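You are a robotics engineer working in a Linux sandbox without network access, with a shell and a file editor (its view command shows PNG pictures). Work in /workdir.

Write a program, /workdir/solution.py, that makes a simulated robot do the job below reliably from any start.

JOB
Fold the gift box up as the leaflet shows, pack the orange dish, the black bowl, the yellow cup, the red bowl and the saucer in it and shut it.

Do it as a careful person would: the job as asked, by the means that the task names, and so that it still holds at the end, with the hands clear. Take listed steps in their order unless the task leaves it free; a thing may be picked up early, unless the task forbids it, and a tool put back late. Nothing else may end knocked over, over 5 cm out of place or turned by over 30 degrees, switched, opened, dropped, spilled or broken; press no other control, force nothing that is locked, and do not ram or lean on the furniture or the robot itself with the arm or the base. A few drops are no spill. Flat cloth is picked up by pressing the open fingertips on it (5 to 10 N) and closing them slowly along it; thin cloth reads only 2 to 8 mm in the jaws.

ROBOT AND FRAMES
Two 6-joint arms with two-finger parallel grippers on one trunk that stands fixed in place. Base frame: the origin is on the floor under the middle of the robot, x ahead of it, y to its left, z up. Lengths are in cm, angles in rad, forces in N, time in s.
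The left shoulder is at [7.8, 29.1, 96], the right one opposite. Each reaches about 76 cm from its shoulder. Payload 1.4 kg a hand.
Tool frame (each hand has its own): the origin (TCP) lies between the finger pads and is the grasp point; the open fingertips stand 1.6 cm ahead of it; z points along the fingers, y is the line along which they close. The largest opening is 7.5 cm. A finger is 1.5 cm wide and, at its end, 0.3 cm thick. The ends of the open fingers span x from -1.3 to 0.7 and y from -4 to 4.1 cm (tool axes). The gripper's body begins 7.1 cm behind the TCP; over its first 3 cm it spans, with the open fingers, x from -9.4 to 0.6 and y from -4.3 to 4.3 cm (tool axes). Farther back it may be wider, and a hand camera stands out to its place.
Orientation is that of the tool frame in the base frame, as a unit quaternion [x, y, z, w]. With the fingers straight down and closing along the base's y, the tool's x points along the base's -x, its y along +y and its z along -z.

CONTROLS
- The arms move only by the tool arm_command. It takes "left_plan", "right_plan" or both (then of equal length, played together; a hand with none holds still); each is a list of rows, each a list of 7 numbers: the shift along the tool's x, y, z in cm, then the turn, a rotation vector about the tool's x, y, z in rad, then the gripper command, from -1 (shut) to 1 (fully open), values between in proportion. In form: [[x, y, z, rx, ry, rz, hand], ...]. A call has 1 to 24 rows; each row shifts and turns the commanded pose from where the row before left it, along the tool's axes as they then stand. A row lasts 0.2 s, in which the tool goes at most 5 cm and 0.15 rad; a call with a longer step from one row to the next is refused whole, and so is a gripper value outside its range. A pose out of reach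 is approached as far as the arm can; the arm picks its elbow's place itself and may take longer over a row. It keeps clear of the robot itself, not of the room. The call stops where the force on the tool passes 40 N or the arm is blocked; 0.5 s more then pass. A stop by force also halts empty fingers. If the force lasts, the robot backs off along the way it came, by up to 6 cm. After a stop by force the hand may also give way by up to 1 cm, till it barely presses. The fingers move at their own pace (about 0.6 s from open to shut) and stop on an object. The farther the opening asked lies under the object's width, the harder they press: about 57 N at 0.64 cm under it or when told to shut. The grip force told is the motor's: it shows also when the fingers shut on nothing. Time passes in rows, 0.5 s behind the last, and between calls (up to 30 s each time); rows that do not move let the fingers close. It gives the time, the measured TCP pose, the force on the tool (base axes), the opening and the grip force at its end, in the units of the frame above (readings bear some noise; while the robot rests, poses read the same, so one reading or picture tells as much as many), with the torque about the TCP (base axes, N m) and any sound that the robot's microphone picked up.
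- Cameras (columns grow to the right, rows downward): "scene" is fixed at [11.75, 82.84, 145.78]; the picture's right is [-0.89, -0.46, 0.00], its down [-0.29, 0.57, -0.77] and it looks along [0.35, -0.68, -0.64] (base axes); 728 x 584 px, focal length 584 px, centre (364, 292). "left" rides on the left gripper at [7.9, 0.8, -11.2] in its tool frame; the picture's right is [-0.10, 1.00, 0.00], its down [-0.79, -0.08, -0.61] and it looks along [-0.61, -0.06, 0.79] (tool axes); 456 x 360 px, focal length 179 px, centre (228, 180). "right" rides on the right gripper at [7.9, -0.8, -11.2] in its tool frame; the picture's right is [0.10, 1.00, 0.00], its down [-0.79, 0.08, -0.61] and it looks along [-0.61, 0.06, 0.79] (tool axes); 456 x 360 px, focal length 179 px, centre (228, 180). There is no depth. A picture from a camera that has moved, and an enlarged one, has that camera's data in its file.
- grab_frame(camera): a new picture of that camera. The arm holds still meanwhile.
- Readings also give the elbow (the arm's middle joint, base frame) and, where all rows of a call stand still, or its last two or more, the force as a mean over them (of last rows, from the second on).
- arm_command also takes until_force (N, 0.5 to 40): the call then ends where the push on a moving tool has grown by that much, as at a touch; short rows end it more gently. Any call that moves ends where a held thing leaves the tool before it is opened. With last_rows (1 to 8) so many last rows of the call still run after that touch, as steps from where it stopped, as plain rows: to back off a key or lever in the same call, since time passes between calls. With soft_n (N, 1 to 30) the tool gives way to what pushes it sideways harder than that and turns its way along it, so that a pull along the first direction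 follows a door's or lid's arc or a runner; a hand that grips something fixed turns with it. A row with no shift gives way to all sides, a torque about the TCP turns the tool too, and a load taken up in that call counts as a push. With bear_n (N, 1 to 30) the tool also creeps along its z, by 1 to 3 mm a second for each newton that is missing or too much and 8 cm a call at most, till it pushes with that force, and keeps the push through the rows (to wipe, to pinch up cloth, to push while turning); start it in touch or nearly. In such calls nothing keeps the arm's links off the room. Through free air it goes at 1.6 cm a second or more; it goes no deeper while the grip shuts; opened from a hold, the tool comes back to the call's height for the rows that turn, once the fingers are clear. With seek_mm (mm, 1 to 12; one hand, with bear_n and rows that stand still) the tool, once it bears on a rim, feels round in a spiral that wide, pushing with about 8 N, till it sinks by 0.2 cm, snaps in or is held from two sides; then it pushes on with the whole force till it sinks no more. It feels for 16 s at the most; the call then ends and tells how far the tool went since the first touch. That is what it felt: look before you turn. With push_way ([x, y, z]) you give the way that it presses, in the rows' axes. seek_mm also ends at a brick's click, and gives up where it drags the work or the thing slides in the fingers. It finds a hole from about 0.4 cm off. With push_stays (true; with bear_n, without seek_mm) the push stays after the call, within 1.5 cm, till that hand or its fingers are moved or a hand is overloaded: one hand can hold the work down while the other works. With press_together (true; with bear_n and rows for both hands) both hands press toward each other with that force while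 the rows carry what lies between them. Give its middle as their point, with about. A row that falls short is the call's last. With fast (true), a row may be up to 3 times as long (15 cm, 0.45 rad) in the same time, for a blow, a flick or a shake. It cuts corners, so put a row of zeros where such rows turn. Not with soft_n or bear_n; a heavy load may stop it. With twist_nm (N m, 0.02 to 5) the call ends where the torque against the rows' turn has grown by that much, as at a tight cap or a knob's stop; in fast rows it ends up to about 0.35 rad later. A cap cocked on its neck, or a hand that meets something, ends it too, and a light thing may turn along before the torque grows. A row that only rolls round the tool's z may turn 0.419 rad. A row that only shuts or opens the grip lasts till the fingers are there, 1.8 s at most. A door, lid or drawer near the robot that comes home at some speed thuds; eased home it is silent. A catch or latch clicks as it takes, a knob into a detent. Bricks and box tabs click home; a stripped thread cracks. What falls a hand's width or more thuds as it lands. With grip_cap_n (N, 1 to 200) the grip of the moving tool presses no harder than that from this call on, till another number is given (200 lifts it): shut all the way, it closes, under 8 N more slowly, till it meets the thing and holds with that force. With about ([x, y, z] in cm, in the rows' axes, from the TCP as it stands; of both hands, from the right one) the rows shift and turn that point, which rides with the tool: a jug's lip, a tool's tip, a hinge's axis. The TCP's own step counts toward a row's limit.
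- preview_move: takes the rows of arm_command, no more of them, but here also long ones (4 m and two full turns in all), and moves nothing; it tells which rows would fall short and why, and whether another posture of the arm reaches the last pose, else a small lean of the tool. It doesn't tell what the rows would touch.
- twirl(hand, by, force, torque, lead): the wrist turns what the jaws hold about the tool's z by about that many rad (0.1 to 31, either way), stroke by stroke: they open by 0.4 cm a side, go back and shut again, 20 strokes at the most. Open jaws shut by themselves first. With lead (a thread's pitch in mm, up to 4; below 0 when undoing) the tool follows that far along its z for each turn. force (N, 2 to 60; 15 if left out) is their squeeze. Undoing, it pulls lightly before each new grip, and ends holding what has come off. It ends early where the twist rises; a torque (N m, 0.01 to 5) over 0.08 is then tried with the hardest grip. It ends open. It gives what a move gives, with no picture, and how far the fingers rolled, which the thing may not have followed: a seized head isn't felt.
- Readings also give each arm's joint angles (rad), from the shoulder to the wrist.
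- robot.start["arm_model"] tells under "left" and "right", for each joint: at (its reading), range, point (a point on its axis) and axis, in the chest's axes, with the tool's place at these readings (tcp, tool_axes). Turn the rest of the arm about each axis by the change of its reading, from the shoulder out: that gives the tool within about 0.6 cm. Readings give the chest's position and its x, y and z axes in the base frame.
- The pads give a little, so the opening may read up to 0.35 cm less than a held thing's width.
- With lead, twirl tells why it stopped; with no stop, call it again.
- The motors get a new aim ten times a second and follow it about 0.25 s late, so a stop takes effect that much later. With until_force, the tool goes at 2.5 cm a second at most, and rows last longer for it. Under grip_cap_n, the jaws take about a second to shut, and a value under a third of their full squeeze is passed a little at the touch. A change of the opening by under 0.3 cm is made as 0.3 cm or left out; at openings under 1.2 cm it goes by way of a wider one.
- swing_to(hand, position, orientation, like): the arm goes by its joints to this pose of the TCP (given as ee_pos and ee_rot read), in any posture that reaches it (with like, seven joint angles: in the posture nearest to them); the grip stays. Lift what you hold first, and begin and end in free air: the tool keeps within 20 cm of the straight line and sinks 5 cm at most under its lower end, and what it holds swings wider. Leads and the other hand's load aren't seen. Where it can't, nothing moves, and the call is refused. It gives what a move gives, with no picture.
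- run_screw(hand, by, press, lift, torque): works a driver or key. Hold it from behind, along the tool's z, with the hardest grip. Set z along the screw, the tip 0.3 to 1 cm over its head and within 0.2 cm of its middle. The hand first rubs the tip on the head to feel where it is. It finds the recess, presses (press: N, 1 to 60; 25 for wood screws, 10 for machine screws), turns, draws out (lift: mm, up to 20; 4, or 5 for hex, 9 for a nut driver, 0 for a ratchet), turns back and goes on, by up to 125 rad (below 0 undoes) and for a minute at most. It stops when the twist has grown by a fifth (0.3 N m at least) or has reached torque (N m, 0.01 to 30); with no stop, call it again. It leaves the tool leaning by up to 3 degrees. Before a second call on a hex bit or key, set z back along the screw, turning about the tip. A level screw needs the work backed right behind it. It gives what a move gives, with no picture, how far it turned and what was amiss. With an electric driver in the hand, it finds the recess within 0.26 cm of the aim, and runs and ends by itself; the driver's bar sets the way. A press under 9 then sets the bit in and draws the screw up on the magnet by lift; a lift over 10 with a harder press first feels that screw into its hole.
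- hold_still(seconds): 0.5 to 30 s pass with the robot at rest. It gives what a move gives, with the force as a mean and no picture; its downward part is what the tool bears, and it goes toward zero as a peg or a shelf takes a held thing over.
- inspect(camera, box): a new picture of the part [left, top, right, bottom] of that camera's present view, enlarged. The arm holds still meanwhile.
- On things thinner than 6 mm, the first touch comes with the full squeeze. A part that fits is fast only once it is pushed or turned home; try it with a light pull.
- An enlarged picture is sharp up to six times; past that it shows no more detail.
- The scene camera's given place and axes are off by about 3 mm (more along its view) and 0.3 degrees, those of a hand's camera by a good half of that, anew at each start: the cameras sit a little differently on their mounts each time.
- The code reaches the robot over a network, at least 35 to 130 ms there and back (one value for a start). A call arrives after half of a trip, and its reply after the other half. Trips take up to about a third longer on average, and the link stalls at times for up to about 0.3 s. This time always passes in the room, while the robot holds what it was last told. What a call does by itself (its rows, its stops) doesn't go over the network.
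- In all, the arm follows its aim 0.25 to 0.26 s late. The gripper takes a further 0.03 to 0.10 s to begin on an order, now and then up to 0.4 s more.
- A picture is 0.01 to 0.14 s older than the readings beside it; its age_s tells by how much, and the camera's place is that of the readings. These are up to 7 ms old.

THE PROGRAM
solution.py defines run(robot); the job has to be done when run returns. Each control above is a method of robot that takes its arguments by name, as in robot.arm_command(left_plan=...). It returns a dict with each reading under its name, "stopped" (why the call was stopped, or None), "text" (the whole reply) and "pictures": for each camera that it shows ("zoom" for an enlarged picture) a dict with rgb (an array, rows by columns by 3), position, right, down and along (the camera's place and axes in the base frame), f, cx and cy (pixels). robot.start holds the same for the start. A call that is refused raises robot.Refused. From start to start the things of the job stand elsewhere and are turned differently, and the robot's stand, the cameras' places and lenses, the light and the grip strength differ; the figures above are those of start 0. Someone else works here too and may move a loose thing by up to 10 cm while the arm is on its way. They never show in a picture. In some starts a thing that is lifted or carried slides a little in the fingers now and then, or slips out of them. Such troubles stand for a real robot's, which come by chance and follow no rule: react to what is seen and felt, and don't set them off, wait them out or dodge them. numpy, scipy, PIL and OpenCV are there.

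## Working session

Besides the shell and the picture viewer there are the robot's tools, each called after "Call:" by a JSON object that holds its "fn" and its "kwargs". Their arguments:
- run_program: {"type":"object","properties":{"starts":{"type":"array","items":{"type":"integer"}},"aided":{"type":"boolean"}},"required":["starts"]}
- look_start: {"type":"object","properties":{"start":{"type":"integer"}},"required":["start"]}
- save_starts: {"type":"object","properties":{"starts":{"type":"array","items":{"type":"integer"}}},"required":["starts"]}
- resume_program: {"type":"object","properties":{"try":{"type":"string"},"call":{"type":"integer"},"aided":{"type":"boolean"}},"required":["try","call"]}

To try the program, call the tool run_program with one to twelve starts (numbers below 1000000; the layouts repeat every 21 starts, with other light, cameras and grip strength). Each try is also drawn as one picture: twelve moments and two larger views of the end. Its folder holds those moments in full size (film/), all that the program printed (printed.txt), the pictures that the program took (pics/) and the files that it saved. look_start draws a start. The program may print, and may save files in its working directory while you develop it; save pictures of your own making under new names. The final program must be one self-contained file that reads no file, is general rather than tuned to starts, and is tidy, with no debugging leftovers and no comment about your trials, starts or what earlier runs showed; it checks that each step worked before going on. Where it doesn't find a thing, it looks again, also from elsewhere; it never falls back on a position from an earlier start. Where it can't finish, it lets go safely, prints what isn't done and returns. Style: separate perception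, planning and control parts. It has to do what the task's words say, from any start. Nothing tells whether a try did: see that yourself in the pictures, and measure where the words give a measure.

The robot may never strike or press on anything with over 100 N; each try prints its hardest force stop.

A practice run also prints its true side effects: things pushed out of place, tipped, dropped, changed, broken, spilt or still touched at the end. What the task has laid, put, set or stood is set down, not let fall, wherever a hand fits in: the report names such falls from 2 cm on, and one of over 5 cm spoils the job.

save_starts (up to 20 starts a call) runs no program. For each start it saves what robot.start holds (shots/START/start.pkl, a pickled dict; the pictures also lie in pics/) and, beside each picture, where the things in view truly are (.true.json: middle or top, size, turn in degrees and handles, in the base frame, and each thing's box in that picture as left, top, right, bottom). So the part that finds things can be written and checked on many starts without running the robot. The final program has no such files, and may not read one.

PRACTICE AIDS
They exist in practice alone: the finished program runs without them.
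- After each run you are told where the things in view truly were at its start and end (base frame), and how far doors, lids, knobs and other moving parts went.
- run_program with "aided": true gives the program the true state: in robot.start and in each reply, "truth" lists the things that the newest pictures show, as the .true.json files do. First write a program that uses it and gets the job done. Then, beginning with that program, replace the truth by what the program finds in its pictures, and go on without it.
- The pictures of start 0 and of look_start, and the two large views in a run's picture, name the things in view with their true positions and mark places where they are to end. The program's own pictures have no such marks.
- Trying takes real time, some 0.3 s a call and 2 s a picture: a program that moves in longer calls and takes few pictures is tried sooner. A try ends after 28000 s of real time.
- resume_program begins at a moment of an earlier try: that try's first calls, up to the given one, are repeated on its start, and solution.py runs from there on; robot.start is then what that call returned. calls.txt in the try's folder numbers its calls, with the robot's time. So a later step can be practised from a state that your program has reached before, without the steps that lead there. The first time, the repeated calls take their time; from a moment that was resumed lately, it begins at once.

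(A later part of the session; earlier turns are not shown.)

```bash
cd /workdir; cat src/d_plan.py
```

```text
# ======================================================================================
# Planning: the hand's poses for each operation
# ======================================================================================

NO_FORCE = np.zeros(3)


class Goal:
    """Where a point of the tool is truly to be, and the force it is to exert there."""

    def __init__(self, point, rot, at=TIP, opening=None, force=NO_FORCE, moment=NO_FORCE):
        self.point, self.rot, self.at = np.asarray(point, float), rot, np.asarray(at, float)
        self.opening, self.force, self.moment = opening, np.asarray(force, float), np.asarray(moment, float)

    @property
    def tcp(self):
        return self.point - self.rot @ self.at

    def but(self, shift=NO_FORCE, **changes):
        values = {**vars(self), **changes}
        values["point"] = values["point"] + shift
        return Goal(**values)

    def toward(self, other, part):
        """The goal a part of the way to another one."""
        start = self.tcp + self.rot @ other.at
        moment = self.moment + np.cross(self.point - start, self.force)
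        return Goal(start + part * (other.point - start),
                    self.rot @ turn(part * rotvec_of(self.rot.T @ other.rot)), other.at,
                    other.opening, self.force + part * (other.force - self.force), moment + part * (other.moment - moment))


def unloaded(goal):
    return goal.but(force=NO_FORCE, moment=NO_FORCE)


class Section:
    """The cross-section of a crease at a place along it, with a hand that stands across it.

    The hand can be either way round (flip) and lean along the crease; it rolls about the crease.
    """

    def __init__(self, box, name, along, flip, lean):
        at, self.axis, self.out, self.up = box.hinge(creases_of(name)[0])
        self.name, self.rest = name, box.fold(name)
        self.origin = at + along * self.axis
        self.link = PANELS["wall top"].length if name == "inner wall" else 0.0
        self.length = INNER_WALL_DEPTH if name == "inner wall" else PANELS[name].length
        self.upright = turn(self.out * lean) @ axes(-self.up, flip * self.axis)
        self.outer = vec(0, np.sign(self.upright[:, 1] @ self.out), 0)
        self.corner = 0.5 * abs(math.sin(lean))         # a leaning fingertip's corner is lower by this

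    def spin(self, angle):
        return turn(self.axis * angle)

    def on_panel(self, angle, out, up=0.0):
        return (self.origin + self.link * self.spin(angle / 2) @ self.out
                + self.spin(angle) @ (out * self.out + up * self.up))

    def edge(self, angle):
        """The outer corner of the panel's free edge."""
        return self.on_panel(angle, self.length, -CARD / 2)

    def foot(self, inset):
        """Where a fingertip rests on the neighbouring panel."""
        return self.origin - inset * self.out + (CARD / 2 + self.corner) * self.up

    def span(self, foot, roll):
        """The panel's angle and the jaws' opening when its edge sticks to the rolled outer finger."""
        angles = np.arange(self.rest, self.rest + 1.2, 0.01)
        edges = np.array([self.edge(a) for a in angles]) - foot
        k = np.abs(edges @ self.spin(roll) @ self.up - edges[0] @ self.spin(LEVEL_ROLL) @ self.up).argmin()
        return angles[k], edges[k] @ self.spin(roll) @ self.out

    def pinch(self, foot, roll, width, opening=None, press=0.0, moment=0.0):
        """The inner fingertip at foot, the outer one width away."""
        return Goal(foot, self.spin(roll) @ self.upright, TIP - self.outer * width / 2,
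                    width if opening is None else opening, -press * UP, moment * self.axis)

    def fork(self, angle, bite, press=0.0, inner_gap=0.0, outer_gap=0.0):
        """The jaws astride the panel, holding it at an angle unless there are gaps."""
        roll = max(0.0, angle - SQUARE)
        slant = angle - roll
        width = (bite * math.cos(slant) + CARD) / math.sin(slant)
        opening = min(width + inner_gap + outer_gap, FULL_OPENING)
        tip = self.edge(angle) + self.spin(roll) @ ((outer_gap - opening / 2) * self.out
                                                    + (self.corner - bite) * self.up)
        if inner_gap:
            return Goal(tip, self.spin(roll) @ self.upright, TIP, opening)
        moment = crease_moment(self.name, angle, self.rest) * self.axis + np.cross(tip - self.origin, press * UP)
        return Goal(tip, self.spin(roll) @ self.upright, TIP, max(0.0, width - 0.35), -press * UP, moment)

    def grip(self, angle, out, opening=0.0):
        """The jaws flat on the panel's faces, their tips that far out from the crease."""
        moment = 0.0 if opening else crease_moment(self.name, angle, self.rest)
        return Goal(self.on_panel(angle, out), self.spin(angle - SQUARE) @ self.upright, TIP, opening,
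                    moment=moment * self.axis)


INNER_WALL_DEPTH = 4.88         # between the tabs
LEVEL_ROLL = -2.3 * DEG         # one open fingertip on the card, the other on the table
LEANS = np.arange(-40, 41, 8) * DEG


class Operation:
    """Something that one hand does to a panel, with the other hand holding the box down if need be."""

    holding = None

    def __init__(self, name):
        self.name = name

    def styles(self, box):
        """The ways of standing to the crease: place along it, flip and lean."""
        panel = PANELS[self.name]
        rim = (panel.outline - panel.hinge[:2]) @ np.column_stack([panel.outward[:2], panel.axis[:2]])
        edge = rim[rim[:, 0] > panel.length - 0.01, 1]
        places = np.linspace(edge.min() + 2.5, edge.max() - 2.5, 3) if self.name != "inner wall" else (-1.6, 0, 1.6)
        return itertools.product(places, (1, -1), LEANS)

    def section(self, box, style):
        return Section(box, self.name, *style)

    def awkwardness(self, style):
        return abs(style[2]) + 0.02 * abs(style[0])

    def support(self, box, style):
        """Points that have to be over the table."""
        crease = self.section(box, style)
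        return [crease.origin + k * crease.axis for k in (-2, 2)]


class Prise(Operation):
    """Lifts a flat panel: one fingertip presses beside the crease, the other takes the edge, the hand rolls."""

    ROLL = 34 * DEG
    PRESS = (24.0, 13.0)

    def foot(self, crease):
        return crease.foot(min(0.9 + 4 * crease.rest, 6.9 - (crease.edge(crease.rest) - crease.origin) @ crease.out))

    def shapes(self, box):
        return [box, box.folded(self.name, box.fold(self.name) + self.ROLL)]

    def goals(self, box, style):
        crease = self.section(box, style)
        return [crease.pinch(self.foot(crease), LEVEL_ROLL, 7.45, press=self.PRESS[0]),
                crease.pinch(self.foot(crease), self.ROLL, 5.8, press=self.PRESS[1])]


class Bend(Operation):
    """Folds a raised panel: the jaws close astride its edge, then the hand rolls about the crease."""

    PRESS = 8.0

    def __init__(self, name, peak):
        super().__init__(name)
        self.peak = peak

    def bite(self, crease):
        return float(np.clip((crease.edge(crease.rest) - crease.origin) @ crease.up - 0.2, 1.3, 2.6))

    def angles(self, box):
        return [max(box.fold(self.name), 20 * DEG), min(SQUARE, self.peak), self.peak]

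    def shapes(self, box):
        return [box.folded(self.name, angle) for angle in self.angles(box)]

    def goals(self, box, style):
        crease = self.section(box, style)
        first, *others = self.angles(box)
        return [crease.fork(first, self.bite(crease), 0, 0.7, 0.7)] + [
            crease.fork(angle, self.bite(crease), self.PRESS) for angle in others]


class Hold:
    """Presses the box onto the table with shut fingers."""

    name = None

    def __init__(self, spots, press):
        self.spots, self.press = spots, press

    def styles(self, box):
        leans = [vec(0, 0, 0)] + [rz(a) @ vec(22 * DEG, 0, 0) for a in np.arange(8) * 45 * DEG]
        return itertools.product(self.spots, leans, np.arange(6) * 60 * DEG)

    def awkwardness(self, style):
        return 0.5 * np.linalg.norm(style[1])

    def support(self, box, style):
        return [box.point((*style[0], 0))]

    def goals(self, box, style):
        spot, lean, spin = style
        rot = box.rot @ turn(lean) @ axes(-UP, rz(spin)[:, 0])
        return [Goal(box.point((*spot, CARD)), rot, TIP, 0.0, -self.press * UP)]


class Swing(Operation):
    """Folds an ear: the jaws take it from above and turn about its upright crease."""

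    OUT, BITE = 3.6, 2.4
    holding = Hold([(-4, -4), (4, -4), (-4, 4), (4, 4), (0, 17), (0, 25), (0, -16.5)], 14.0)

    def __init__(self, name, peak):
        super().__init__(name)
        self.peak = peak

    def styles(self, box):
        upward = np.sign(box.hinge(self.name)[1][2])
        return itertools.product([upward * (2.27 - self.BITE)], (1, -1), upward * SQUARE + LEANS[2:-2])

    def awkwardness(self, style):
        return abs(abs(style[2]) - SQUARE)

    def support(self, box, style):
        return [box.point((0, 0, 0))]

    def angles(self, box):
        return np.linspace(box.fold(self.name), self.peak, 4)

    def shapes(self, box):
        return [box.folded(self.name, angle) for angle in self.angles(box)]

    def goals(self, box, style):
        crease = self.section(box, style)
        return [crease.grip(angle, self.OUT, 1.0) for angle in self.angles(box)]


# ======================================================================================
# Planning: reach, clearance, routes and the place of the box
# ======================================================================================
# A margin is positive when all is well; one unit is about a centimetre or a tenth of a radian.

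HAND_PARTS = hand_hulls(0.0)[4:]
HAND_PLANES = [np.unique(ConvexHull(part).equations.round(5), axis=0) for part in HAND_PARTS]
PLATFORM_FRONT, PLATFORM_TOP = 16.3, 89.0
BENT_ELBOW = 0.68
AMPLE = 1.5


def hand_margin(goal, points, gripped):
    """Clearance of the hand from the table and from points, of which some may be between the jaws."""
    local = (points - goal.tcp) @ goal.rot
    from_finger = np.column_stack([local[:, 0], np.abs(local[:, 1]) - goal.opening / 2, local[:, 2]])[~gripped]
    margin = AMPLE
    for k, planes in enumerate(HAND_PLANES):
        near = from_finger if k < 4 else local
        if len(near):
            margin = min(margin, (near @ planes[:, :3].T + planes[:, 3]).max(1).min() - (0.15 if k < 2 else 0.5))
    for k, hull in enumerate(hand_hulls(goal.opening)):
        if k not in (0, 4):
            margin = min(margin, (hull @ goal.rot[2]).min() + goal.tcp[2] - TABLE - (0.5 if k in (1, 5) else 1.0))
    return margin


def posture_margin(q):
    return np.minimum(10 * joint_margin(q) - 1, np.nan_to_num(10 * (q[..., 2] - BENT_ELBOW), nan=-9))


class Places:
    """Many places of the box at once, as rows of x, y and yaw."""

    def __init__(self, rows):
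        self.rows = np.array(rows, float)
        out, side = arm_plane(self.rows[:, 2])
        self.rot = np.stack([out, side, 0 * out + UP], -1)
        self.shift = self.rows * vec(1, 1, 0)

    def points(self, point):
        return self.rot @ point + self.shift

    def postures(self, hand, goal):
        """Joint angles at a goal of the box frame, and those to command for its load."""
        q = inverse(hand, self.points(goal.tcp), self.rot @ goal.rot)
        return q, q + give(hand, q, self.points(goal.point), self.rot @ goal.force, self.rot @ goal.moment)

    def reach_margin(self, hand, goals):
        margins = []
        for goal in goals:
            q, command = self.postures(hand, goal)
            wrist_lag = np.nan_to_num(np.linalg.norm((command - q)[:, 3:], axis=1))
            margins += [posture_margin(q), 10 * joint_margin(command), 20 * (0.28 - wrist_lag)]
        return np.min(margins, 0)


def balls_margin(first, second):
    """The least gap between each posture's balls and a set of other balls."""
    (centres, radii), (others, other_radii) = first, second
    gaps = np.linalg.norm(centres[..., None, :] - others.reshape(-1, 3), axis=-1)
    return (gaps - radii[:, None] - np.resize(other_radii, gaps.shape[-1])).min((-1, -2))


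class Way:
    """One way of doing an operation, with its goals in the box frame."""

    def __init__(self, hand, style, goals, support, margin, awkwardness):
        self.hand, self.style, self.goals, self.support = hand, style, goals, support
        self.margin, self.awkwardness = margin, awkwardness
        self.holder = None


class Planner:
    def __init__(self, room):
        self.room = room

    def room_margin(self, balls, tree):
        """Clearance of postures from the robot's platform and from a tree of points."""
        centres, radii = balls
        beyond = np.maximum(centres[..., [0, 2]] - vec(PLATFORM_FRONT, PLATFORM_TOP), 0)
        platform = (np.linalg.norm(beyond, axis=-1) - radii)[..., :-4].min(-1) - 1
        return np.minimum(platform, (tree.query(centres, distance_upper_bound=15)[0] - radii).min(-1))

    def ways(self, operation, box, shapes=None):
        """The ways in which a hand keeps clear of the box itself."""
        box = box.placed(0, 0, 0)
        clouds = []
        for shape in shapes or operation.shapes(box):
            points = card_points(shape.placed(0, 0, 0))
            raised = points[:, 2] > TABLE + 0.6
            gripped = np.isin(CARD_PANEL, [NAMES.index(n) for n in creases_of(operation.name) if n])
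            clouds.append((points[raised], gripped[raised]))
        ways = []
        for style in operation.styles(box):
            goals = operation.goals(box, style)
            margin = min(hand_margin(goal, *cloud) for goal, cloud in zip(itertools.cycle(goals), clouds))
            if margin > 0:
                ways += [Way(hand, style, goals, operation.support(box, style), margin, operation.awkwardness(style))
                         for hand in HANDS]
        return ways

    def way_margin(self, way, places):
        support = np.min([self.room.table_margin(places.points(point)) for point in way.support], 0)
        return np.minimum(np.minimum(places.reach_margin(way.hand, way.goals), support - 1), way.margin)

    def ranked(self, ways, box):
        """The ways that are open where the box stands, with their margins and balls, likely best first."""
        place = Places([(box.x, box.y, box.yaw)])
        rated = [(self.way_margin(way, place)[0], way) for way in ways]
        tree = cKDTree(self.room.obstacles())
        found = []
        for margin, way in rated:
            if margin > 0:
                q = np.concatenate([q for goal in way.goals for q in place.postures(way.hand, goal)])
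                balls = arm_balls(way.hand, q, max(goal.opening for goal in way.goals))
                margin = min(margin, self.room_margin((balls[0][::2], balls[1]), tree).min())
                if margin > 0:
                    found.append((margin, way, balls))
        return sorted(found, key=lambda row: row[1].awkwardness - row[0])

    def choose(self, operation, box):
        """The best way of doing an operation where the box stands, or None."""
        workers = self.ranked(self.ways(operation, box), box)
        if not operation.holding or not workers:
            return workers[0][1] if workers else None
        holders = self.ranked(self.ways(operation.holding, box, operation.shapes(box)), box)
        best, best_score = None, -math.inf
        for (margin, way, balls), (hold_margin, holder, hold_balls) in itertools.product(workers, holders):
            awkwardness = way.awkwardness + holder.awkwardness
            if holder.hand != way.hand and min(margin, hold_margin) - awkwardness > best_score:
                least = min(margin, hold_margin, balls_margin(balls, hold_balls).min() / 2 - 0.5)
                if least > 0 and least - awkwardness > best_score:
                    best, best_score, way.holder = way, least - awkwardness, holder
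        return best

    def route(self, hand, start, end, opening, box, other_balls):
        """Goals that take a hand from one posture to another, clear of everything."""
        points = card_points(box)
        tree = cKDTree(np.vstack([self.room.obstacles(), points[points[:, 2] > TABLE + 0.6]]))

        def margins(q):
            centres, radii = balls = arm_balls(hand, q, opening)
            return np.min([self.room_margin(balls, tree), (centres[..., 2] - radii).min(-1) - TABLE,
                           balls_margin(balls, other_balls) - 2], 0)

        def lifted(q, height):
            tcp, rot = forward(hand, q)
            raised = inverse(hand, tcp + height * UP, rot)
            return raised if posture_margin(raised) > -0.5 else q - vec(0, height / 50, 0, 0, 0, 0)

        generator = np.random.default_rng(0)
        ends = np.minimum(margins(np.array([start, end])), 2.5) - 0.3
        for attempt in range(400):
            height = (0, 4, 8, 14)[attempt % 4]
            vias = [start, lifted(start, height), lifted(end, height), end]
            if attempt >= 4:
                via = (vias[1] + vias[2]) / 2 + generator.normal(size=6) * min(0.6, 0.1 + attempt / 300)
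                if posture_margin(via) < 0:
                    continue
                vias.insert(2, via)
            path = np.array([a + part * (b - a) for a, b in zip(vias, vias[1:])
                             for part in steps(0, 1, 0.07 / (np.abs((b - a) * vec(1, 1, 1, 0.6, 0.6, 0.6)).max() + 1e-6))])
            tcps, rots = forward(hand, path)
            wanted = np.min([ends[k] + 0.3 * np.linalg.norm(tcps - forward(hand, q)[0], axis=1)
                             for k, q in enumerate((start, end))], 0)
            if (margins(path) >= np.minimum(wanted, 2.5)).all():
                return [Goal(tcp + rot @ TIP, rot, TIP, opening) for tcp, rot in zip(tcps, rots)]
        raise Failed(f"no clear route for the {hand} hand")
```

```bash
cd /workdir; cat src/e_control.py src/f_job.py
```

```text
# ======================================================================================
# Control
# ======================================================================================

class Arm:
    """One arm: turns goals into rows, allowing for its calibration, friction and softness."""

    def __init__(self, hand, belief, reply):
        self.hand, self.belief = hand, belief
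        self.q = None
        self.read(reply)
        self.aim = self.q.copy()            # joint angles last commanded
        self.aim_pose = self.read_pose
        self.sag = np.zeros(6)              # lag at rest that is neither friction nor load
        self.heading = np.zeros(6)          # the way each joint last went
        self.grip = self.opening
        self.goal = Goal(self.point(), self.pose()[1])

    def read(self, reply):
        q = np.array(reply[self.hand + "_joint angles"])[[0, 1, 3, 4, 5, 6]]
        if self.q is not None:
            self.belief.arm_moved(self.hand, q - self.q)
        self.q = q
        self.read_pose = (np.array(reply[self.hand + "_ee_pos"]),
                          Rotation.from_quat(reply[self.hand + "_ee_rot"]).as_matrix())
        self.opening = reply[self.hand + "_opening"]
        self.squeeze = reply[self.hand + "_grasp_force"]

    @property
    def strain(self):
        """Each joint's lag behind its command: its torque over its stiffness."""
        return self.aim - self.q - self.sag

    def twist_per_state(self):
        return self.belief.arm_twist(self.hand, self.q, self.strain)

    def pose(self):
        """The true TCP and orientation, as far as they are known."""
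        twist = self.twist_per_state() @ self.belief.mean
        return self.read_pose[0] + twist[:3], turn(twist[3:]) @ self.read_pose[1]

    def point(self, at=TIP):
        tcp, rot = self.pose()
        return tcp + rot @ at

    def load(self, at=TIP):
        """The force that the tool exerts at a point, from the joints' lag."""
        tcp, rot = self.read_pose
        per_newton = jacobian(self.hand, self.q, tcp + rot @ at)[:3].T / 100 / JOINT_STIFFNESS[:, None]
        lag = self.strain - JOINT_SLACK * self.heading
        return np.linalg.lstsq(per_newton / JOINT_SLACK[:, None], lag / JOINT_SLACK, rcond=None)[0]

    def lag_for(self, q, goal):
        tcp, rot = forward(self.hand, q)
        return give(self.hand, q, tcp + rot @ goal.at, goal.force, goal.moment)

    def posture(self):
        """The joint angles of a faultless arm that had its tool where this one truly is."""
        q = inverse(self.hand, *self.pose())
        return q if joint_margin(q) > -0.2 else self.q

    def joints_for(self, goal, guess):
        """The readings at which the tool is truly at a goal, and the lag that exerts its load."""
        q = guess
        for _ in range(3):
            lag = self.lag_for(q, goal)
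            twist = self.belief.arm_twist(self.hand, q, lag) @ self.belief.mean
            q = inverse(self.hand, goal.tcp - twist[:3], turn(-twist[3:]) @ goal.rot)
            if joint_margin(q) < -0.1:
                raise Failed(f"the {self.hand} hand can't reach {np.round(goal.point)}")
        return q, self.lag_for(q, goal)

    def waypoints(self, goals, step, turn_step):
        """Goals a row apart, from where the tool is."""
        last = self.goal.but(point=self.point(self.goal.at), rot=self.pose()[1])
        points = []
        for goal in goals:
            distance = np.linalg.norm(goal.point - last.tcp - last.rot @ goal.at)
            count = math.ceil(max(1, distance / step, np.linalg.norm(rotvec_of(last.rot.T @ goal.rot)) / turn_step,
                                  np.linalg.norm(goal.force - last.force) / 6))
            points += [last.toward(goal, (i + 1) / count) for i in range(count)]
            last = goal
        return points

    def aims(self, goals, step, turn_step):
        """Joint commands with finger openings, one a row."""
        q, lag, aims = self.q, self.lag_for(self.q, self.goal), []
        for goal in self.waypoints(goals, step, turn_step):
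            q_next, lag_next = self.joints_for(goal, q)
            self.heading = np.where(np.abs(q_next - q) > 0.0015, np.sign(q_next - q),
                                    np.where(np.abs(lag_next - lag) > 0.003, np.sign(lag_next - lag), self.heading))
            q, lag = q_next, lag_next
            if goal.opening is not None:
                self.grip = goal.opening
            aims.append((q + lag + self.sag + JOINT_SLACK * self.heading, self.grip))
        self.goal = goals[-1]
        return aims

    def rows(self, aims, limit=1):
        rows = []
        for aim, grip in aims:
            self.aim = np.clip(aim, JOINT_LOW, JOINT_HIGH)
            (tcp, rot), (tcp_next, rot_next) = self.aim_pose, forward(self.hand, self.aim)
            spin = rotvec_of(rot.T @ rot_next)
            count = math.ceil(max(1, np.linalg.norm(tcp_next - tcp) / 4.9 / limit, np.linalg.norm(spin) / 0.148 / limit))
            for i in range(count):
                shift = (rot @ turn(spin * i / count)).T @ (tcp_next - tcp) / count
                rows.append([*shift.tolist(), *(spin / count).tolist(),
                             float(np.clip(2 * grip / FULL_OPENING - 1, -1, 1))])
            self.aim_pose = tcp_next, rot_next
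        return rows

    def learn_sag(self):
        """After a move through free air, whatever lag friction doesn't explain is sag."""
        self.sag = np.clip(self.aim - self.q - JOINT_SLACK * self.heading, -0.06, 0.06)

    def forget_command(self):
        """The robot has set its commanded pose to the measured one."""
        self.aim, self.aim_pose = self.q.copy(), self.read_pose
        self.heading = np.zeros(6)
        self.goal = Goal(self.point(), self.pose()[1])


class Rig:
    """Both arms and the cameras."""

    def __init__(self, robot):
        self.robot = robot
        self.belief = Belief()
        self.arms = {hand: Arm(hand, self.belief, robot.start) for hand in HANDS}
        self.scene_picture = robot.start["pictures"]["scene"]
        self.heard = self.stopped = ""

    @property
    def box(self):
        return self.belief.box

    def call(self, name, **arguments):
        reply = getattr(self.robot, name)(**arguments)
        if "left_joint angles" in reply:
            for arm in self.arms.values():
                arm.read(reply)
        return reply

    def play(self, plans, **options):
        """Sends rows; returns False if the robot stopped them."""
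        length = max(len(rows) for rows in plans.values())
        for rows in plans.values():
            rows += [[0.0] * 6 + rows[-1][6:]] * (length - len(rows))
        for first in range(0, length, 24):
            reply = self.call("arm_command", **options,
                              **{hand + "_plan": rows[first:first + 24] for hand, rows in plans.items()})
            if reply["stopped"]:
                self.stopped = reply["stopped"]
                for hand in plans:
                    self.arms[hand].forget_command()
                return False
        return True

    def move(self, goals, speed=10.0, free=False, dwell=0, **options):
        """Takes hands through lists of goals at about that many cm a second."""
        plans = {}
        for hand, path in goals.items():
            arm = self.arms[hand]
            aims = arm.aims(path, speed * 0.2, min(0.13, speed * 0.025))
            plans[hand] = arm.rows(aims + aims[-1:] * dwell)
        done = self.play(plans, **options)
        if free and done:
            for hand in goals:
                self.arms[hand].learn_sag()
        return done

    def settle(self, hand, goal, tolerance=0.25, speed=10.0):
        """Moves through free air and corrects until the tool is at the goal."""
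        arm = self.arms[hand]
        for _ in range(3):
            self.move({hand: [goal]}, speed, free=True)
            if (np.linalg.norm(arm.point(goal.at) - goal.point) < tolerance
                    and np.linalg.norm(rotvec_of(arm.pose()[1].T @ goal.rot)) < tolerance / 10):
                break

    def view(self, camera, picture=None):
        """A picture with its camera corrected and the robot's own parts masked."""
        if picture is None:
            picture = self.call("grab_frame", camera=camera)["pictures"][camera]
        if camera == "scene":
            matrix = np.zeros((6, len(self.belief.mean)))
            matrix[:, Belief.SCENE] = np.eye(6)
            view = View(picture, np.array(picture["position"], float), matrix)
        else:
            view = View(picture, self.arms[camera].read_pose[0], self.arms[camera].twist_per_state())
        view.correct(self.belief.mean)
        for hand, arm in self.arms.items():
            tcp, rot = arm.pose()
            hulls = [hull @ rot.T + tcp for hull in hand_hulls(arm.opening)]
            if hand == camera:
                hulls = hulls[:-2]
            else:
                hulls += link_hulls(hand, arm.q)
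            for hull in hulls:
                view.hide(hull, 0.15 if hand == camera else 0.5)
        return view

    def scene_close_up(self, centre, radius):
        """An enlarged view from the scene camera."""
        whole = self.view("scene", self.scene_picture)
        pixel, depth = whole.project(centre)
        height, width = whole.hidden.shape
        half = min(radius * whole.f / depth / height * 2, 1.0) * vec(width, height) / 2
        pixel = np.clip(pixel, half, vec(width, height) - half)
        window = [int(v) for v in (*(pixel - half), *(pixel + half))]
        return self.view("scene", self.call("inspect", camera="scene", box=window)["pictures"]["zoom"])



# ======================================================================================
# The job
# ======================================================================================

class Job:
    def __init__(self, rig, room):
        self.rig, self.room, self.planner = rig, room, Planner(room)
        self.arms, self.belief = rig.arms, rig.belief

    @property
    def box(self):
        return self.rig.box

    # ---- Moving about and looking ----

    def travel(self, hand, goal):
        """Takes a hand through free air to a goal."""
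        arm, other = self.arms[hand], self.arms[OTHER[hand]]
        route = self.planner.route(hand, arm.posture(), inverse(hand, goal.tcp, goal.rot), goal.opening, self.box,
                                   arm_balls(other.hand, other.posture(), other.opening))
        self.rig.move({hand: route}, 22, free=True)

    def rest(self, hand):
        goal = Goal(vec(27, 44 * HANDS[hand], TABLE + 24), axes(-UP, (-1, 0, 0)), TIP, 3.0)
        if np.linalg.norm(self.arms[hand].point() - goal.point) > 5:
            self.travel(hand, goal)

    def look(self, *cameras):
        return self.belief.update([self.rig.view(camera) for camera in cameras])

    def expect_fold(self, name, angle, spread):
        for crease in creases_of(name):
            self.belief.expect(crease, angle / len(creases_of(name)), spread if crease == name else 0.05)

    def get_ready(self, operation, height):
        """Brings the hands into place for an operation; returns the working hand and its crease."""
        way = self.planner.choose(operation, self.box)
        if way is None:
            raise Failed(f"no way to reach the {operation.name}")
        if way.holder:
            self.hold(operation.holding, way.holder)
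        else:
            self.rest(OTHER[way.hand])
        self.travel(way.hand, unloaded(operation.goals(self.box, way.style)[0]).but(height * UP))
        self.look(way.hand)
        return way.hand, way.style

    def hold(self, holding, way):
        goal = holding.goals(self.box, way.style)[0]
        self.rest(OTHER[way.hand])
        self.travel(way.hand, unloaded(goal).but(5 * UP))
        self.look(way.hand)
        goal = holding.goals(self.box, way.style)[0]
        self.rig.settle(way.hand, unloaded(goal).but(UP), 0.4)
        self.rig.move({way.hand: [unloaded(goal), goal]}, 5)

    def lift(self, hand, height):
        """Takes the load off a hand and raises it."""
        arm = self.arms[hand]
        goal = unloaded(arm.goal).but(point=arm.point(arm.goal.at))
        self.rig.move({hand: [goal, goal.but(height * UP)]}, 10, free=True)

    def insist(self, hand, path, speed, **options):
        """Follows a path under load.  Jaws that close round a turning panel may be taken for a lost grip."""
        arm = self.arms[hand]
        for _ in range(4):
            if self.rig.move({hand: path}, speed, **options):
                return True
            if "left the tool" not in self.rig.stopped:
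                return False
            misses = [np.linalg.norm(arm.point(goal.at) - goal.point) for goal in path]
            path = path[min(int(np.argmin(misses)) + 1, len(path) - 1):]
        return False

    # ---- Folding ----

    def prise(self, name):
        operation = Prise(name)
        hand, style = self.get_ready(operation, 4)
        arm, crease = self.arms[hand], operation.section(self.box, style)
        first, last = operation.PRESS
        start = crease.pinch(operation.foot(crease), LEVEL_ROLL, 7.45)
        self.rig.settle(hand, start.but(UP))
        self.rig.move({hand: [start, start.but(force=-first * UP)]}, 4)
        foot = arm.point(start.at)
        width = crease.span(foot, LEVEL_ROLL)[1]
        self.rig.move({hand: [crease.pinch(foot, LEVEL_ROLL, width, width - 0.8, first)]}, 4, dwell=4, grip_cap_n=15)
        path = []
        for part in steps(0, 1, 0.17):
            roll = LEVEL_ROLL + part * (operation.ROLL - LEVEL_ROLL)
            angle, width = crease.span(foot, roll)
            path.append(crease.pinch(foot, roll, width, width - 0.8, first + part ** 2 * (last - first),
                                     crease_moment(name, angle, crease.rest)))
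        self.insist(hand, path, 4, dwell=10)
        angle = max(crease.rest, kept_angle(name, angle))
        back = [goal.but(force=goal.force / 2, opening=min(7.45, goal.opening + 1.2 + 0.3 * k))
                for k, goal in enumerate(path[-2::-1])]
        self.insist(hand, back + [unloaded(back[-1]).but(4 * UP)], 6)
        self.expect_fold(name, angle, 8 * DEG)
        self.belief.loosen_place(0.4)
        self.look(hand)

    def take_edge(self, operation):
        """Folds a raised panel to the operation's peak and keeps hold of it."""
        hand, style = self.get_ready(operation, 4.5)
        crease = operation.section(self.box, style)
        bite = operation.bite(crease)
        self.rig.settle(hand, crease.fork(crease.rest, bite, 0, 0.7, 0.7), speed=8)
        self.rig.move({hand: [crease.fork(crease.rest, bite, operation.PRESS)]}, 4, dwell=2, grip_cap_n=200)
        self.insist(hand, [crease.fork(angle, bite, operation.PRESS)
                           for angle in steps(crease.rest, operation.peak, 5 * DEG)], 5)
        return hand, style, bite

    def let_go(self, operation, hand, style, bite, box):
        """Lets a panel spring back slowly, so that it doesn't flick the box away."""
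        rest = max(box.fold(operation.name), kept_angle(operation.name, operation.peak))
        crease = operation.section(box.folded(operation.name, rest), style)
        path = [crease.fork(angle, bite, 4) for angle in steps(operation.peak, rest, 6 * DEG)]
        path += [crease.fork(rest, bite, 0, gap / 2, gap) for gap in steps(0, 1.6, 0.25)]
        self.insist(hand, path + [path[-1].but((bite + 3) * UP)], 7)
        self.expect_fold(operation.name, rest, 10 * DEG)
        self.belief.loosen_place(0.8)

    def bend(self, name, peak):
        operation = Bend(name, peak)
        hand, style, bite = self.take_edge(operation)
        self.rig.call("hold_still", seconds=5)
        self.let_go(operation, hand, style, bite, self.box)
        for child, panel in PANELS.items():
            if panel.parent == name and peak > 130 * DEG:
                self.belief.loosen(child, 8 * DEG)
        self.look(hand)

    def swing(self, name, peak):
        operation = Swing(name, peak)
        hand, style = self.get_ready(operation, 5)
        crease = operation.section(self.box, style)
        self.rig.settle(hand, crease.grip(crease.rest, operation.OUT, 2.5), 0.3, 8)
        self.rig.move({hand: [crease.grip(crease.rest, operation.OUT)]}, 4, dwell=3, grip_cap_n=25)
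        self.insist(hand, [crease.grip(angle, operation.OUT) for angle in steps(crease.rest, peak, 7 * DEG)], 8)
        self.rig.call("hold_still", seconds=4)
        crease.rest = max(crease.rest, kept_angle(name, peak))
        path = [crease.grip(angle, operation.OUT) for angle in steps(peak, crease.rest, 7 * DEG)]
        path += [crease.grip(crease.rest, operation.OUT, opening) for opening in steps(0.3, 2.7, 0.6)]
        self.insist(hand, path + [path[-1].but(6 * UP)], 8)
        self.expect_fold(name, crease.rest, 10 * DEG)
        self.belief.loosen(PANELS[name].parent, 2 * DEG)
        self.belief.loosen_place(0.2)
        self.look(hand)
        self.lift(OTHER[hand], 6)

    def carry(self, name, target):
        """Slides the box to a place, holding it by a raised side."""
        operation = Bend(name, max(SQUARE, self.box.fold(name)))
        hand, style, bite = self.take_edge(operation)
        start = self.box
        shift = vec(target.x - start.x, target.y - start.y, target.yaw - start.yaw)
        boxes = [start.placed(*(vec(start.x, start.y, start.yaw) + part * shift))
                 for part in steps(0, 1, 1 / (np.linalg.norm(shift * vec(1, 1, 20)) + 1))]
        self.insist(hand, [operation.section(box, style).fork(operation.peak, bite, 5) for box in boxes], 6)
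        for key, value in zip(("x", "y", "yaw"), (target.x, target.y, target.yaw)):
            self.belief.expect(key, value, 0.01)
        self.let_go(operation, hand, style, bite, boxes[-1])
        self.look(hand)
```

```bash
cd /workdir; cat dev/dbg.py dev/mk.sh dev/v.sh dev/lib.py; cat tmp/e7.py; cat tmp/e8.py
```

```text
import pickle, traceback, base64, time, json, zlib
np.set_printoptions(precision=2, suppress=True, linewidth=200)
LOG=open('log.txt','w')
def log(*a): print(*a,file=LOG,flush=True)
D=math.degrees; RAD=math.radians
def overlay(box,view):
    z=2 if view.rgb.shape[1]<500 else 1.25
    im=cv2.resize(view.rgb,None,fx=z,fy=z,interpolation=cv2.INTER_CUBIC).copy()
    index,points,across,miss,w=match_rims(box,view,3)
    for p,m,ww in zip(view.project(points)[0],miss,w):
        cv2.circle(im,tuple(((p+.5)*z*4).astype(int).tolist()),5,(0,255,0) if ww>.2 and abs(m)<1.5*(1 if z==2 else 2) else (255,0,0),-1,cv2.LINE_AA,2)
    return im
class Spy:
    def __init__(s,robot,n): s.r=robot; s.n=n; s.start=robot.start; s.Refused=robot.Refused; s.truth={}; s.fresh={}; s.t=0; s.upd(robot.start)
    def upd(s,r):
        if r.get('truth'):
            s.fresh={t['name']:t for t in r['truth']}; s.truth.update(s.fresh)
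        s.t=r.get('t',s.t)
    def __getattr__(s,name):
        def f(**k):
            s.n+=1
            r=getattr(s.r,name)(**k); s.upd(r)
            if 'left_wrist_force' in r: s.last=r
            if r.get('stopped'): log(s.n,'STOP',r['stopped'][:75])
            for l in r['text'].split('\n'):
                if any(w in l for w in('sound','click','hear','short','thud')): log(s.n,'TXT',l)
            return r
        return f
def tname(n): return 'gift box '+n.replace('near','left').replace('far','right').replace('wing','lid wing').replace('flap','lid flap')
def short(n): return ''.join(w[0] for w in n.split()) if ' ' in n else n
def report(rig,tag='',views=()):
    s=rig.robot; b=rig.box; t=s.fresh.get('gift box')
    a=' '.join(f"{short(n)} {D(b.angles[n]):.0f}"+(f"±{D(rig.belief.spread(n)):.0f}" if rig.belief.spread(n)>.035 else '')+(f"/{s.fresh[tname(n)]['now']:.0f}" if tname(n) in s.fresh else '') for n in NAMES[1:] if abs(b.angles[n])>.04 or abs(s.fresh.get(tname(n),{}).get('now',0))>2)
    log(f"{s.n} t{s.t:.0f} {tag} sh{getattr(rig.belief,'share',0):.2f} box {b.x:.1f},{b.y:.1f},{D(b.yaw):.0f}"+(f"/{t['centre'][0]},{t['centre'][1]},{t['yaw']:.0f}"+(f" tilt{t['tilt']}" if t['tilt'] else '') if t else ''),a)
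    for i,v in enumerate(views):
        cv2.imwrite(f'o{s.n:04d}_{i}.jpg',overlay(b,v)[...,::-1],[1,88])
def show(rig,hand,tag='',at=None,goal=None):
    a=rig.arms[hand]; b=rig.box; goal=goal or a.goal; at=goal.at if at is None else at
    log(f"{rig.robot.n} {tag} {hand[0]} at",b.local(a.point(at)).round(1),'goal',b.local(goal.tcp+goal.rot@at).round(1),'drot',np.degrees(b.rot.T@rotvec_of(a.pose()[1]@goal.rot.T)).round(),'F',(b.rot.T@a.load(at)).round(),'o',a.opening,a.squeeze)
def freeze(job):
    r=job.rig.robot; job.rig.robot=None; pic=job.rig.scene_picture; job.rig.scene_picture={**pic,'rgb':np.zeros_like(pic['rgb'])}
    try: return pickle.dumps((r.n,r.truth,job))
    finally: job.rig.robot=r; job.rig.scene_picture=pic
import sys, types
_m=sys.modules.setdefault('sol',types.ModuleType('sol'))
for _k,_v in list(globals().items()):
    if isinstance(_v,type) and _v.__module__==Job.__module__: setattr(_m,_k,_v)
for _k,_v in vars(_m).items():
    if isinstance(_v,type): _v.__module__='sol'
def mark(job,tag=''):
    open(f's{job.rig.robot.n}.pkl','wb').write(zlib.compress(freeze(job))); log('MARK',job.rig.robot.n,tag)
class FakeRoom:
    def __init__(s,edge): s.edge=edge
    def table_margin(s,p): return p[...,0]-s.edge
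    def obstacles(s): return np.array([[s.edge+42,y,z] for y in range(-20,21,2) for z in range(74,100,2)],float)
FakeRoom.__module__='sol'; _m.FakeRoom=FakeRoom
def tfold(rig,n): return RAD(rig.robot.truth[tname(n)]['now'])
CHEAT=False
_update=Belief.update
def update(self,views,*a,**k):
    rig=JOB.rig; before=(self.mean.copy(),self.cov.copy()); ok=_update(self,views,*a,**k)
    pickle.dump((before,[{k:v for k,v in vars(w).items() if k!='log'} for w in views],rig.robot.fresh,self.mean),open(f'v{rig.robot.n:04d}.pkl','wb'))
    report(rig,'look' if ok else 'NOFIT',views)
    if CHEAT:
        b=self.box; t=rig.robot.fresh.get('gift box'); bad=[n for n in NAMES[1:] if tname(n) in rig.robot.fresh and abs(wrap(tfold(rig,n)-b.angles[n]))>.07 and n!='wall top']
        if bad or not ok or (t and math.hypot(t['centre'][0]-b.x,t['centre'][1]-b.y)>1.0):
            self.mean,self.cov=before; from_truth(rig)
            for n in NAMES[1:]:
                if tname(n) in rig.robot.fresh: self.expect(n,tfold(rig,n),.01)
            ok=_update(self,views); log('   CHEAT',bad,ok)
    return ok
Belief.update=update
_choose=Planner.choose
def choose(self,op,box):
    t=time.time(); w=_choose(self,op,box)
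    log(' choose',type(op).__name__,op.name,w and (w.hand,[round(float(x),2) for x in w.style if np.ndim(x)==0],w.holder and (w.holder.style[0],np.degrees(w.holder.style[1]).round(),round(D(w.holder.style[2])))),f'{time.time()-t:.1f}s'); return w
Planner.choose=choose
_move=Rig.move
VERB=True
def move(self,goals,speed=10.0,free=False,**k):
    r=_move(self,goals,speed,free,**k)
    if VERB and not free:
        for h in goals: show(self,h,'',goals[h][-1].at,goals[h][-1])
    return r
Rig.move=move
def run(robot):
    global JOB
    try:
        if STATE:
            n,truth,JOB=pickle.loads(zlib.decompress(base64.b64decode(STATE))); JOB.rig.robot=Spy(robot,n); JOB.rig.robot.truth=truth
        else: JOB=start(Rig(Spy(robot,0)))
        main(JOB)
    except Exception: log(traceback.format_exc()[-1100:])
def from_truth(rig):
    t=rig.robot.truth['gift box']
    for n,v,s in(('x',t['centre'][0],.3),('y',t['centre'][1],.3),('yaw',RAD(t['yaw']),.015)): rig.belief.expect(n,v,s)
#!/bin/bash
# usage: mk.sh body.py [run call]
cd /workdir
cat src/[a-y]_*.py dev/dbg.py > solution.py
if [ -n "$2" ]; then echo "STATE='$(base64 -w0 runs/$(printf %03d $2)_*/s$3.pkl)'" >> solution.py; else echo "STATE=None" >> solution.py; fi
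cat $1 >> solution.py
python3 -m py_compile solution.py
#!/bin/bash
# usage: v.sh [cols] [from to | list]   (R=run number)
cd /workdir; if [ -n "$R" ]; then d=$(ls -d runs/$(printf %03d $R)_*); else d=$(ls -d runs/* | sort -V | tail -1); fi
cut -c1-230 $d/log.txt | tail -${N:-70}
python3 - $d ${1:-3} $2 <<'P'
import sys; sys.path.insert(0,'/workdir/dev')
from util import *
f=sorted(glob.glob(sys.argv[1]+'/o*.jpg')); num=lambda x:int(os.path.basename(x)[1:5])
if len(sys.argv)>3:
    a=sys.argv[3]
    f=[x for x in f if (int(a.split('-')[0])<=num(x)<=int(a.split('-')[1]) if '-' in a else num(x) in map(int,a.split(',')))]
ims=[]
for x in f[-24:]:
    im=np.array(Image.open(x).convert('RGB')); cv2.putText(im,os.path.basename(x)[1:-4],(5,40),0,1.3,(255,255,0),3); ims.append(im)
cols=int(sys.argv[2])
if ims: sheet(ims,cols,'/workdir/tmp/a.png',min(1.0,1500/cols/max(i.shape[1] for i in ims)))
P
import glob,json,pickle,sys
for f in sorted(glob.glob('/workdir/src/[a-d]_*.py')): exec(open(f).read())
from PIL import Image
sys.path.insert(0,'/workdir/dev')
from util import sheet,last,run as rundir,load
np.set_printoptions(precision=2, suppress=True, linewidth=200)
def overlay(box,view,z=2):
    im=cv2.resize(view.rgb,None,fx=z,fy=z,interpolation=cv2.INTER_CUBIC).copy()
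    h=cv2.resize(view.hidden,None,fx=z,fy=z,interpolation=cv2.INTER_NEAREST)
    im[h>0]=im[h>0]*0.6+vec(0,0,70)
    if view.card is None: learn_card_colour(box,view)
    index,points,across,miss,w=match_rims(box,view,3)
    for p,m,ww in zip(view.project(points)[0],miss,w):
        cv2.circle(im,tuple(((p+.5)*z*4).astype(int).tolist()),5,(0,255,0) if ww>.2 and abs(m)<1.5 else (255,0,0),-1,cv2.LINE_AA,2)
    return im
CHEAT=True
def start(rig):
    job=Job(rig,FakeRoom(23)); return job
def up(job,n,least=16):
    for i in range(3):
        if job.box.fold(n)<RAD(least): job.prise(n)
def main(job):
    from_truth(job.rig); job.belief.update([job.rig.view(c,job.rig.robot.start['pictures'][c]) for c in('scene','left','right')])
    up(job,'near side'); mark(job,'prised')
    job.carry('near side',Box(41,-13,RAD(15))); mark(job,'carried')
    job.bend('near side',RAD(147)); mark(job,'near')
    up(job,'far side'); job.bend('far side',RAD(90)); mark(job); job.bend('far side',RAD(147)); mark(job,'far')
CHEAT=True
def q(job,n,tag,h='right'):
    job.rig.view(h); a=job.arms[h]; t=job.rig.robot.truth
    log('   ',tag,'t',job.rig.robot.t,'ang',t[tname(n)]['now'],'tilt',t['gift box']['tilt'],t['gift box']['centre'],'o',a.opening,a.squeeze,job.rig.robot.last[h+'_wrist_force'])
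def main(job):
    global VERB
    rig=job.rig
    # friction and prise on the far side
    n='far side'; op=Prise(n); h,style=job.get_ready(op,4); arm=job.arms[h]; c=op.section(job.box,style)
    start=c.pinch(c.foot(1.7),LEVEL_ROLL,7.45); rig.settle(h,start.but(UP)); rig.move({h:[start,start.but(force=-14*UP)]},4)
    foot=arm.point(start.at); w=c.span(foot,LEVEL_ROLL)[1]
    for cap in (8,11,14,17,20,24):
        rig.move({h:[c.pinch(foot,LEVEL_ROLL,min(w,arm.opening),w-1.4,14)]},4,dwell=5,grip_cap_n=cap)
    rig.move({h:[c.pinch(foot,LEVEL_ROLL,7.45,7.45,4),start.but(4*UP)]},6); job.belief.loosen_place(.5); job.look(h)
    c=op.section(job.box,style)
    start=c.pinch(c.foot(.5),LEVEL_ROLL,6.6); rig.settle(h,start.but(UP)); rig.move({h:[start,start.but(force=-19*UP)]},4)
    foot=arm.point(start.at); w=c.span(foot,LEVEL_ROLL)[1]
    rig.move({h:[c.pinch(foot,LEVEL_ROLL,w,4.0,19)]},4,dwell=4,grip_cap_n=13)
    for r,cap in ((5,13),(10,13),(16,16),(22,18),(28,21),(35,21)):
        a,w=c.span(foot,RAD(r)); rig.move({h:[c.pinch(foot,RAD(r),w,4.0,19,crease_moment(n,a,0))]},3,grip_cap_n=cap); q(job,n,f'r{r} pred {D(a):.0f} w {w:.2f}')
    rig.call('hold_still',seconds=3); q(job,n,'held')
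    rig.move({h:[c.pinch(foot,RAD(15),w,4.0,15),c.pinch(foot,RAD(10),6.6,6.6,8),c.pinch(foot,RAD(5),6.6).but(4*UP)]},4); q(job,n,'free')
    VERB=False
    n='near side'
    job.expect_fold('far side',tfold(rig,'far side'),.02)
    for hold in (0,0,3,10):
        op=Bend(n,RAD(90)); h,style,bite=job.take_edge(op)
        if hold: rig.call('hold_still',seconds=hold)
        q(job,n,f'bite {bite:.1f} hold {hold}',h)
        job.let_go(op,h,style,bite,job.box); job.look(h)
```

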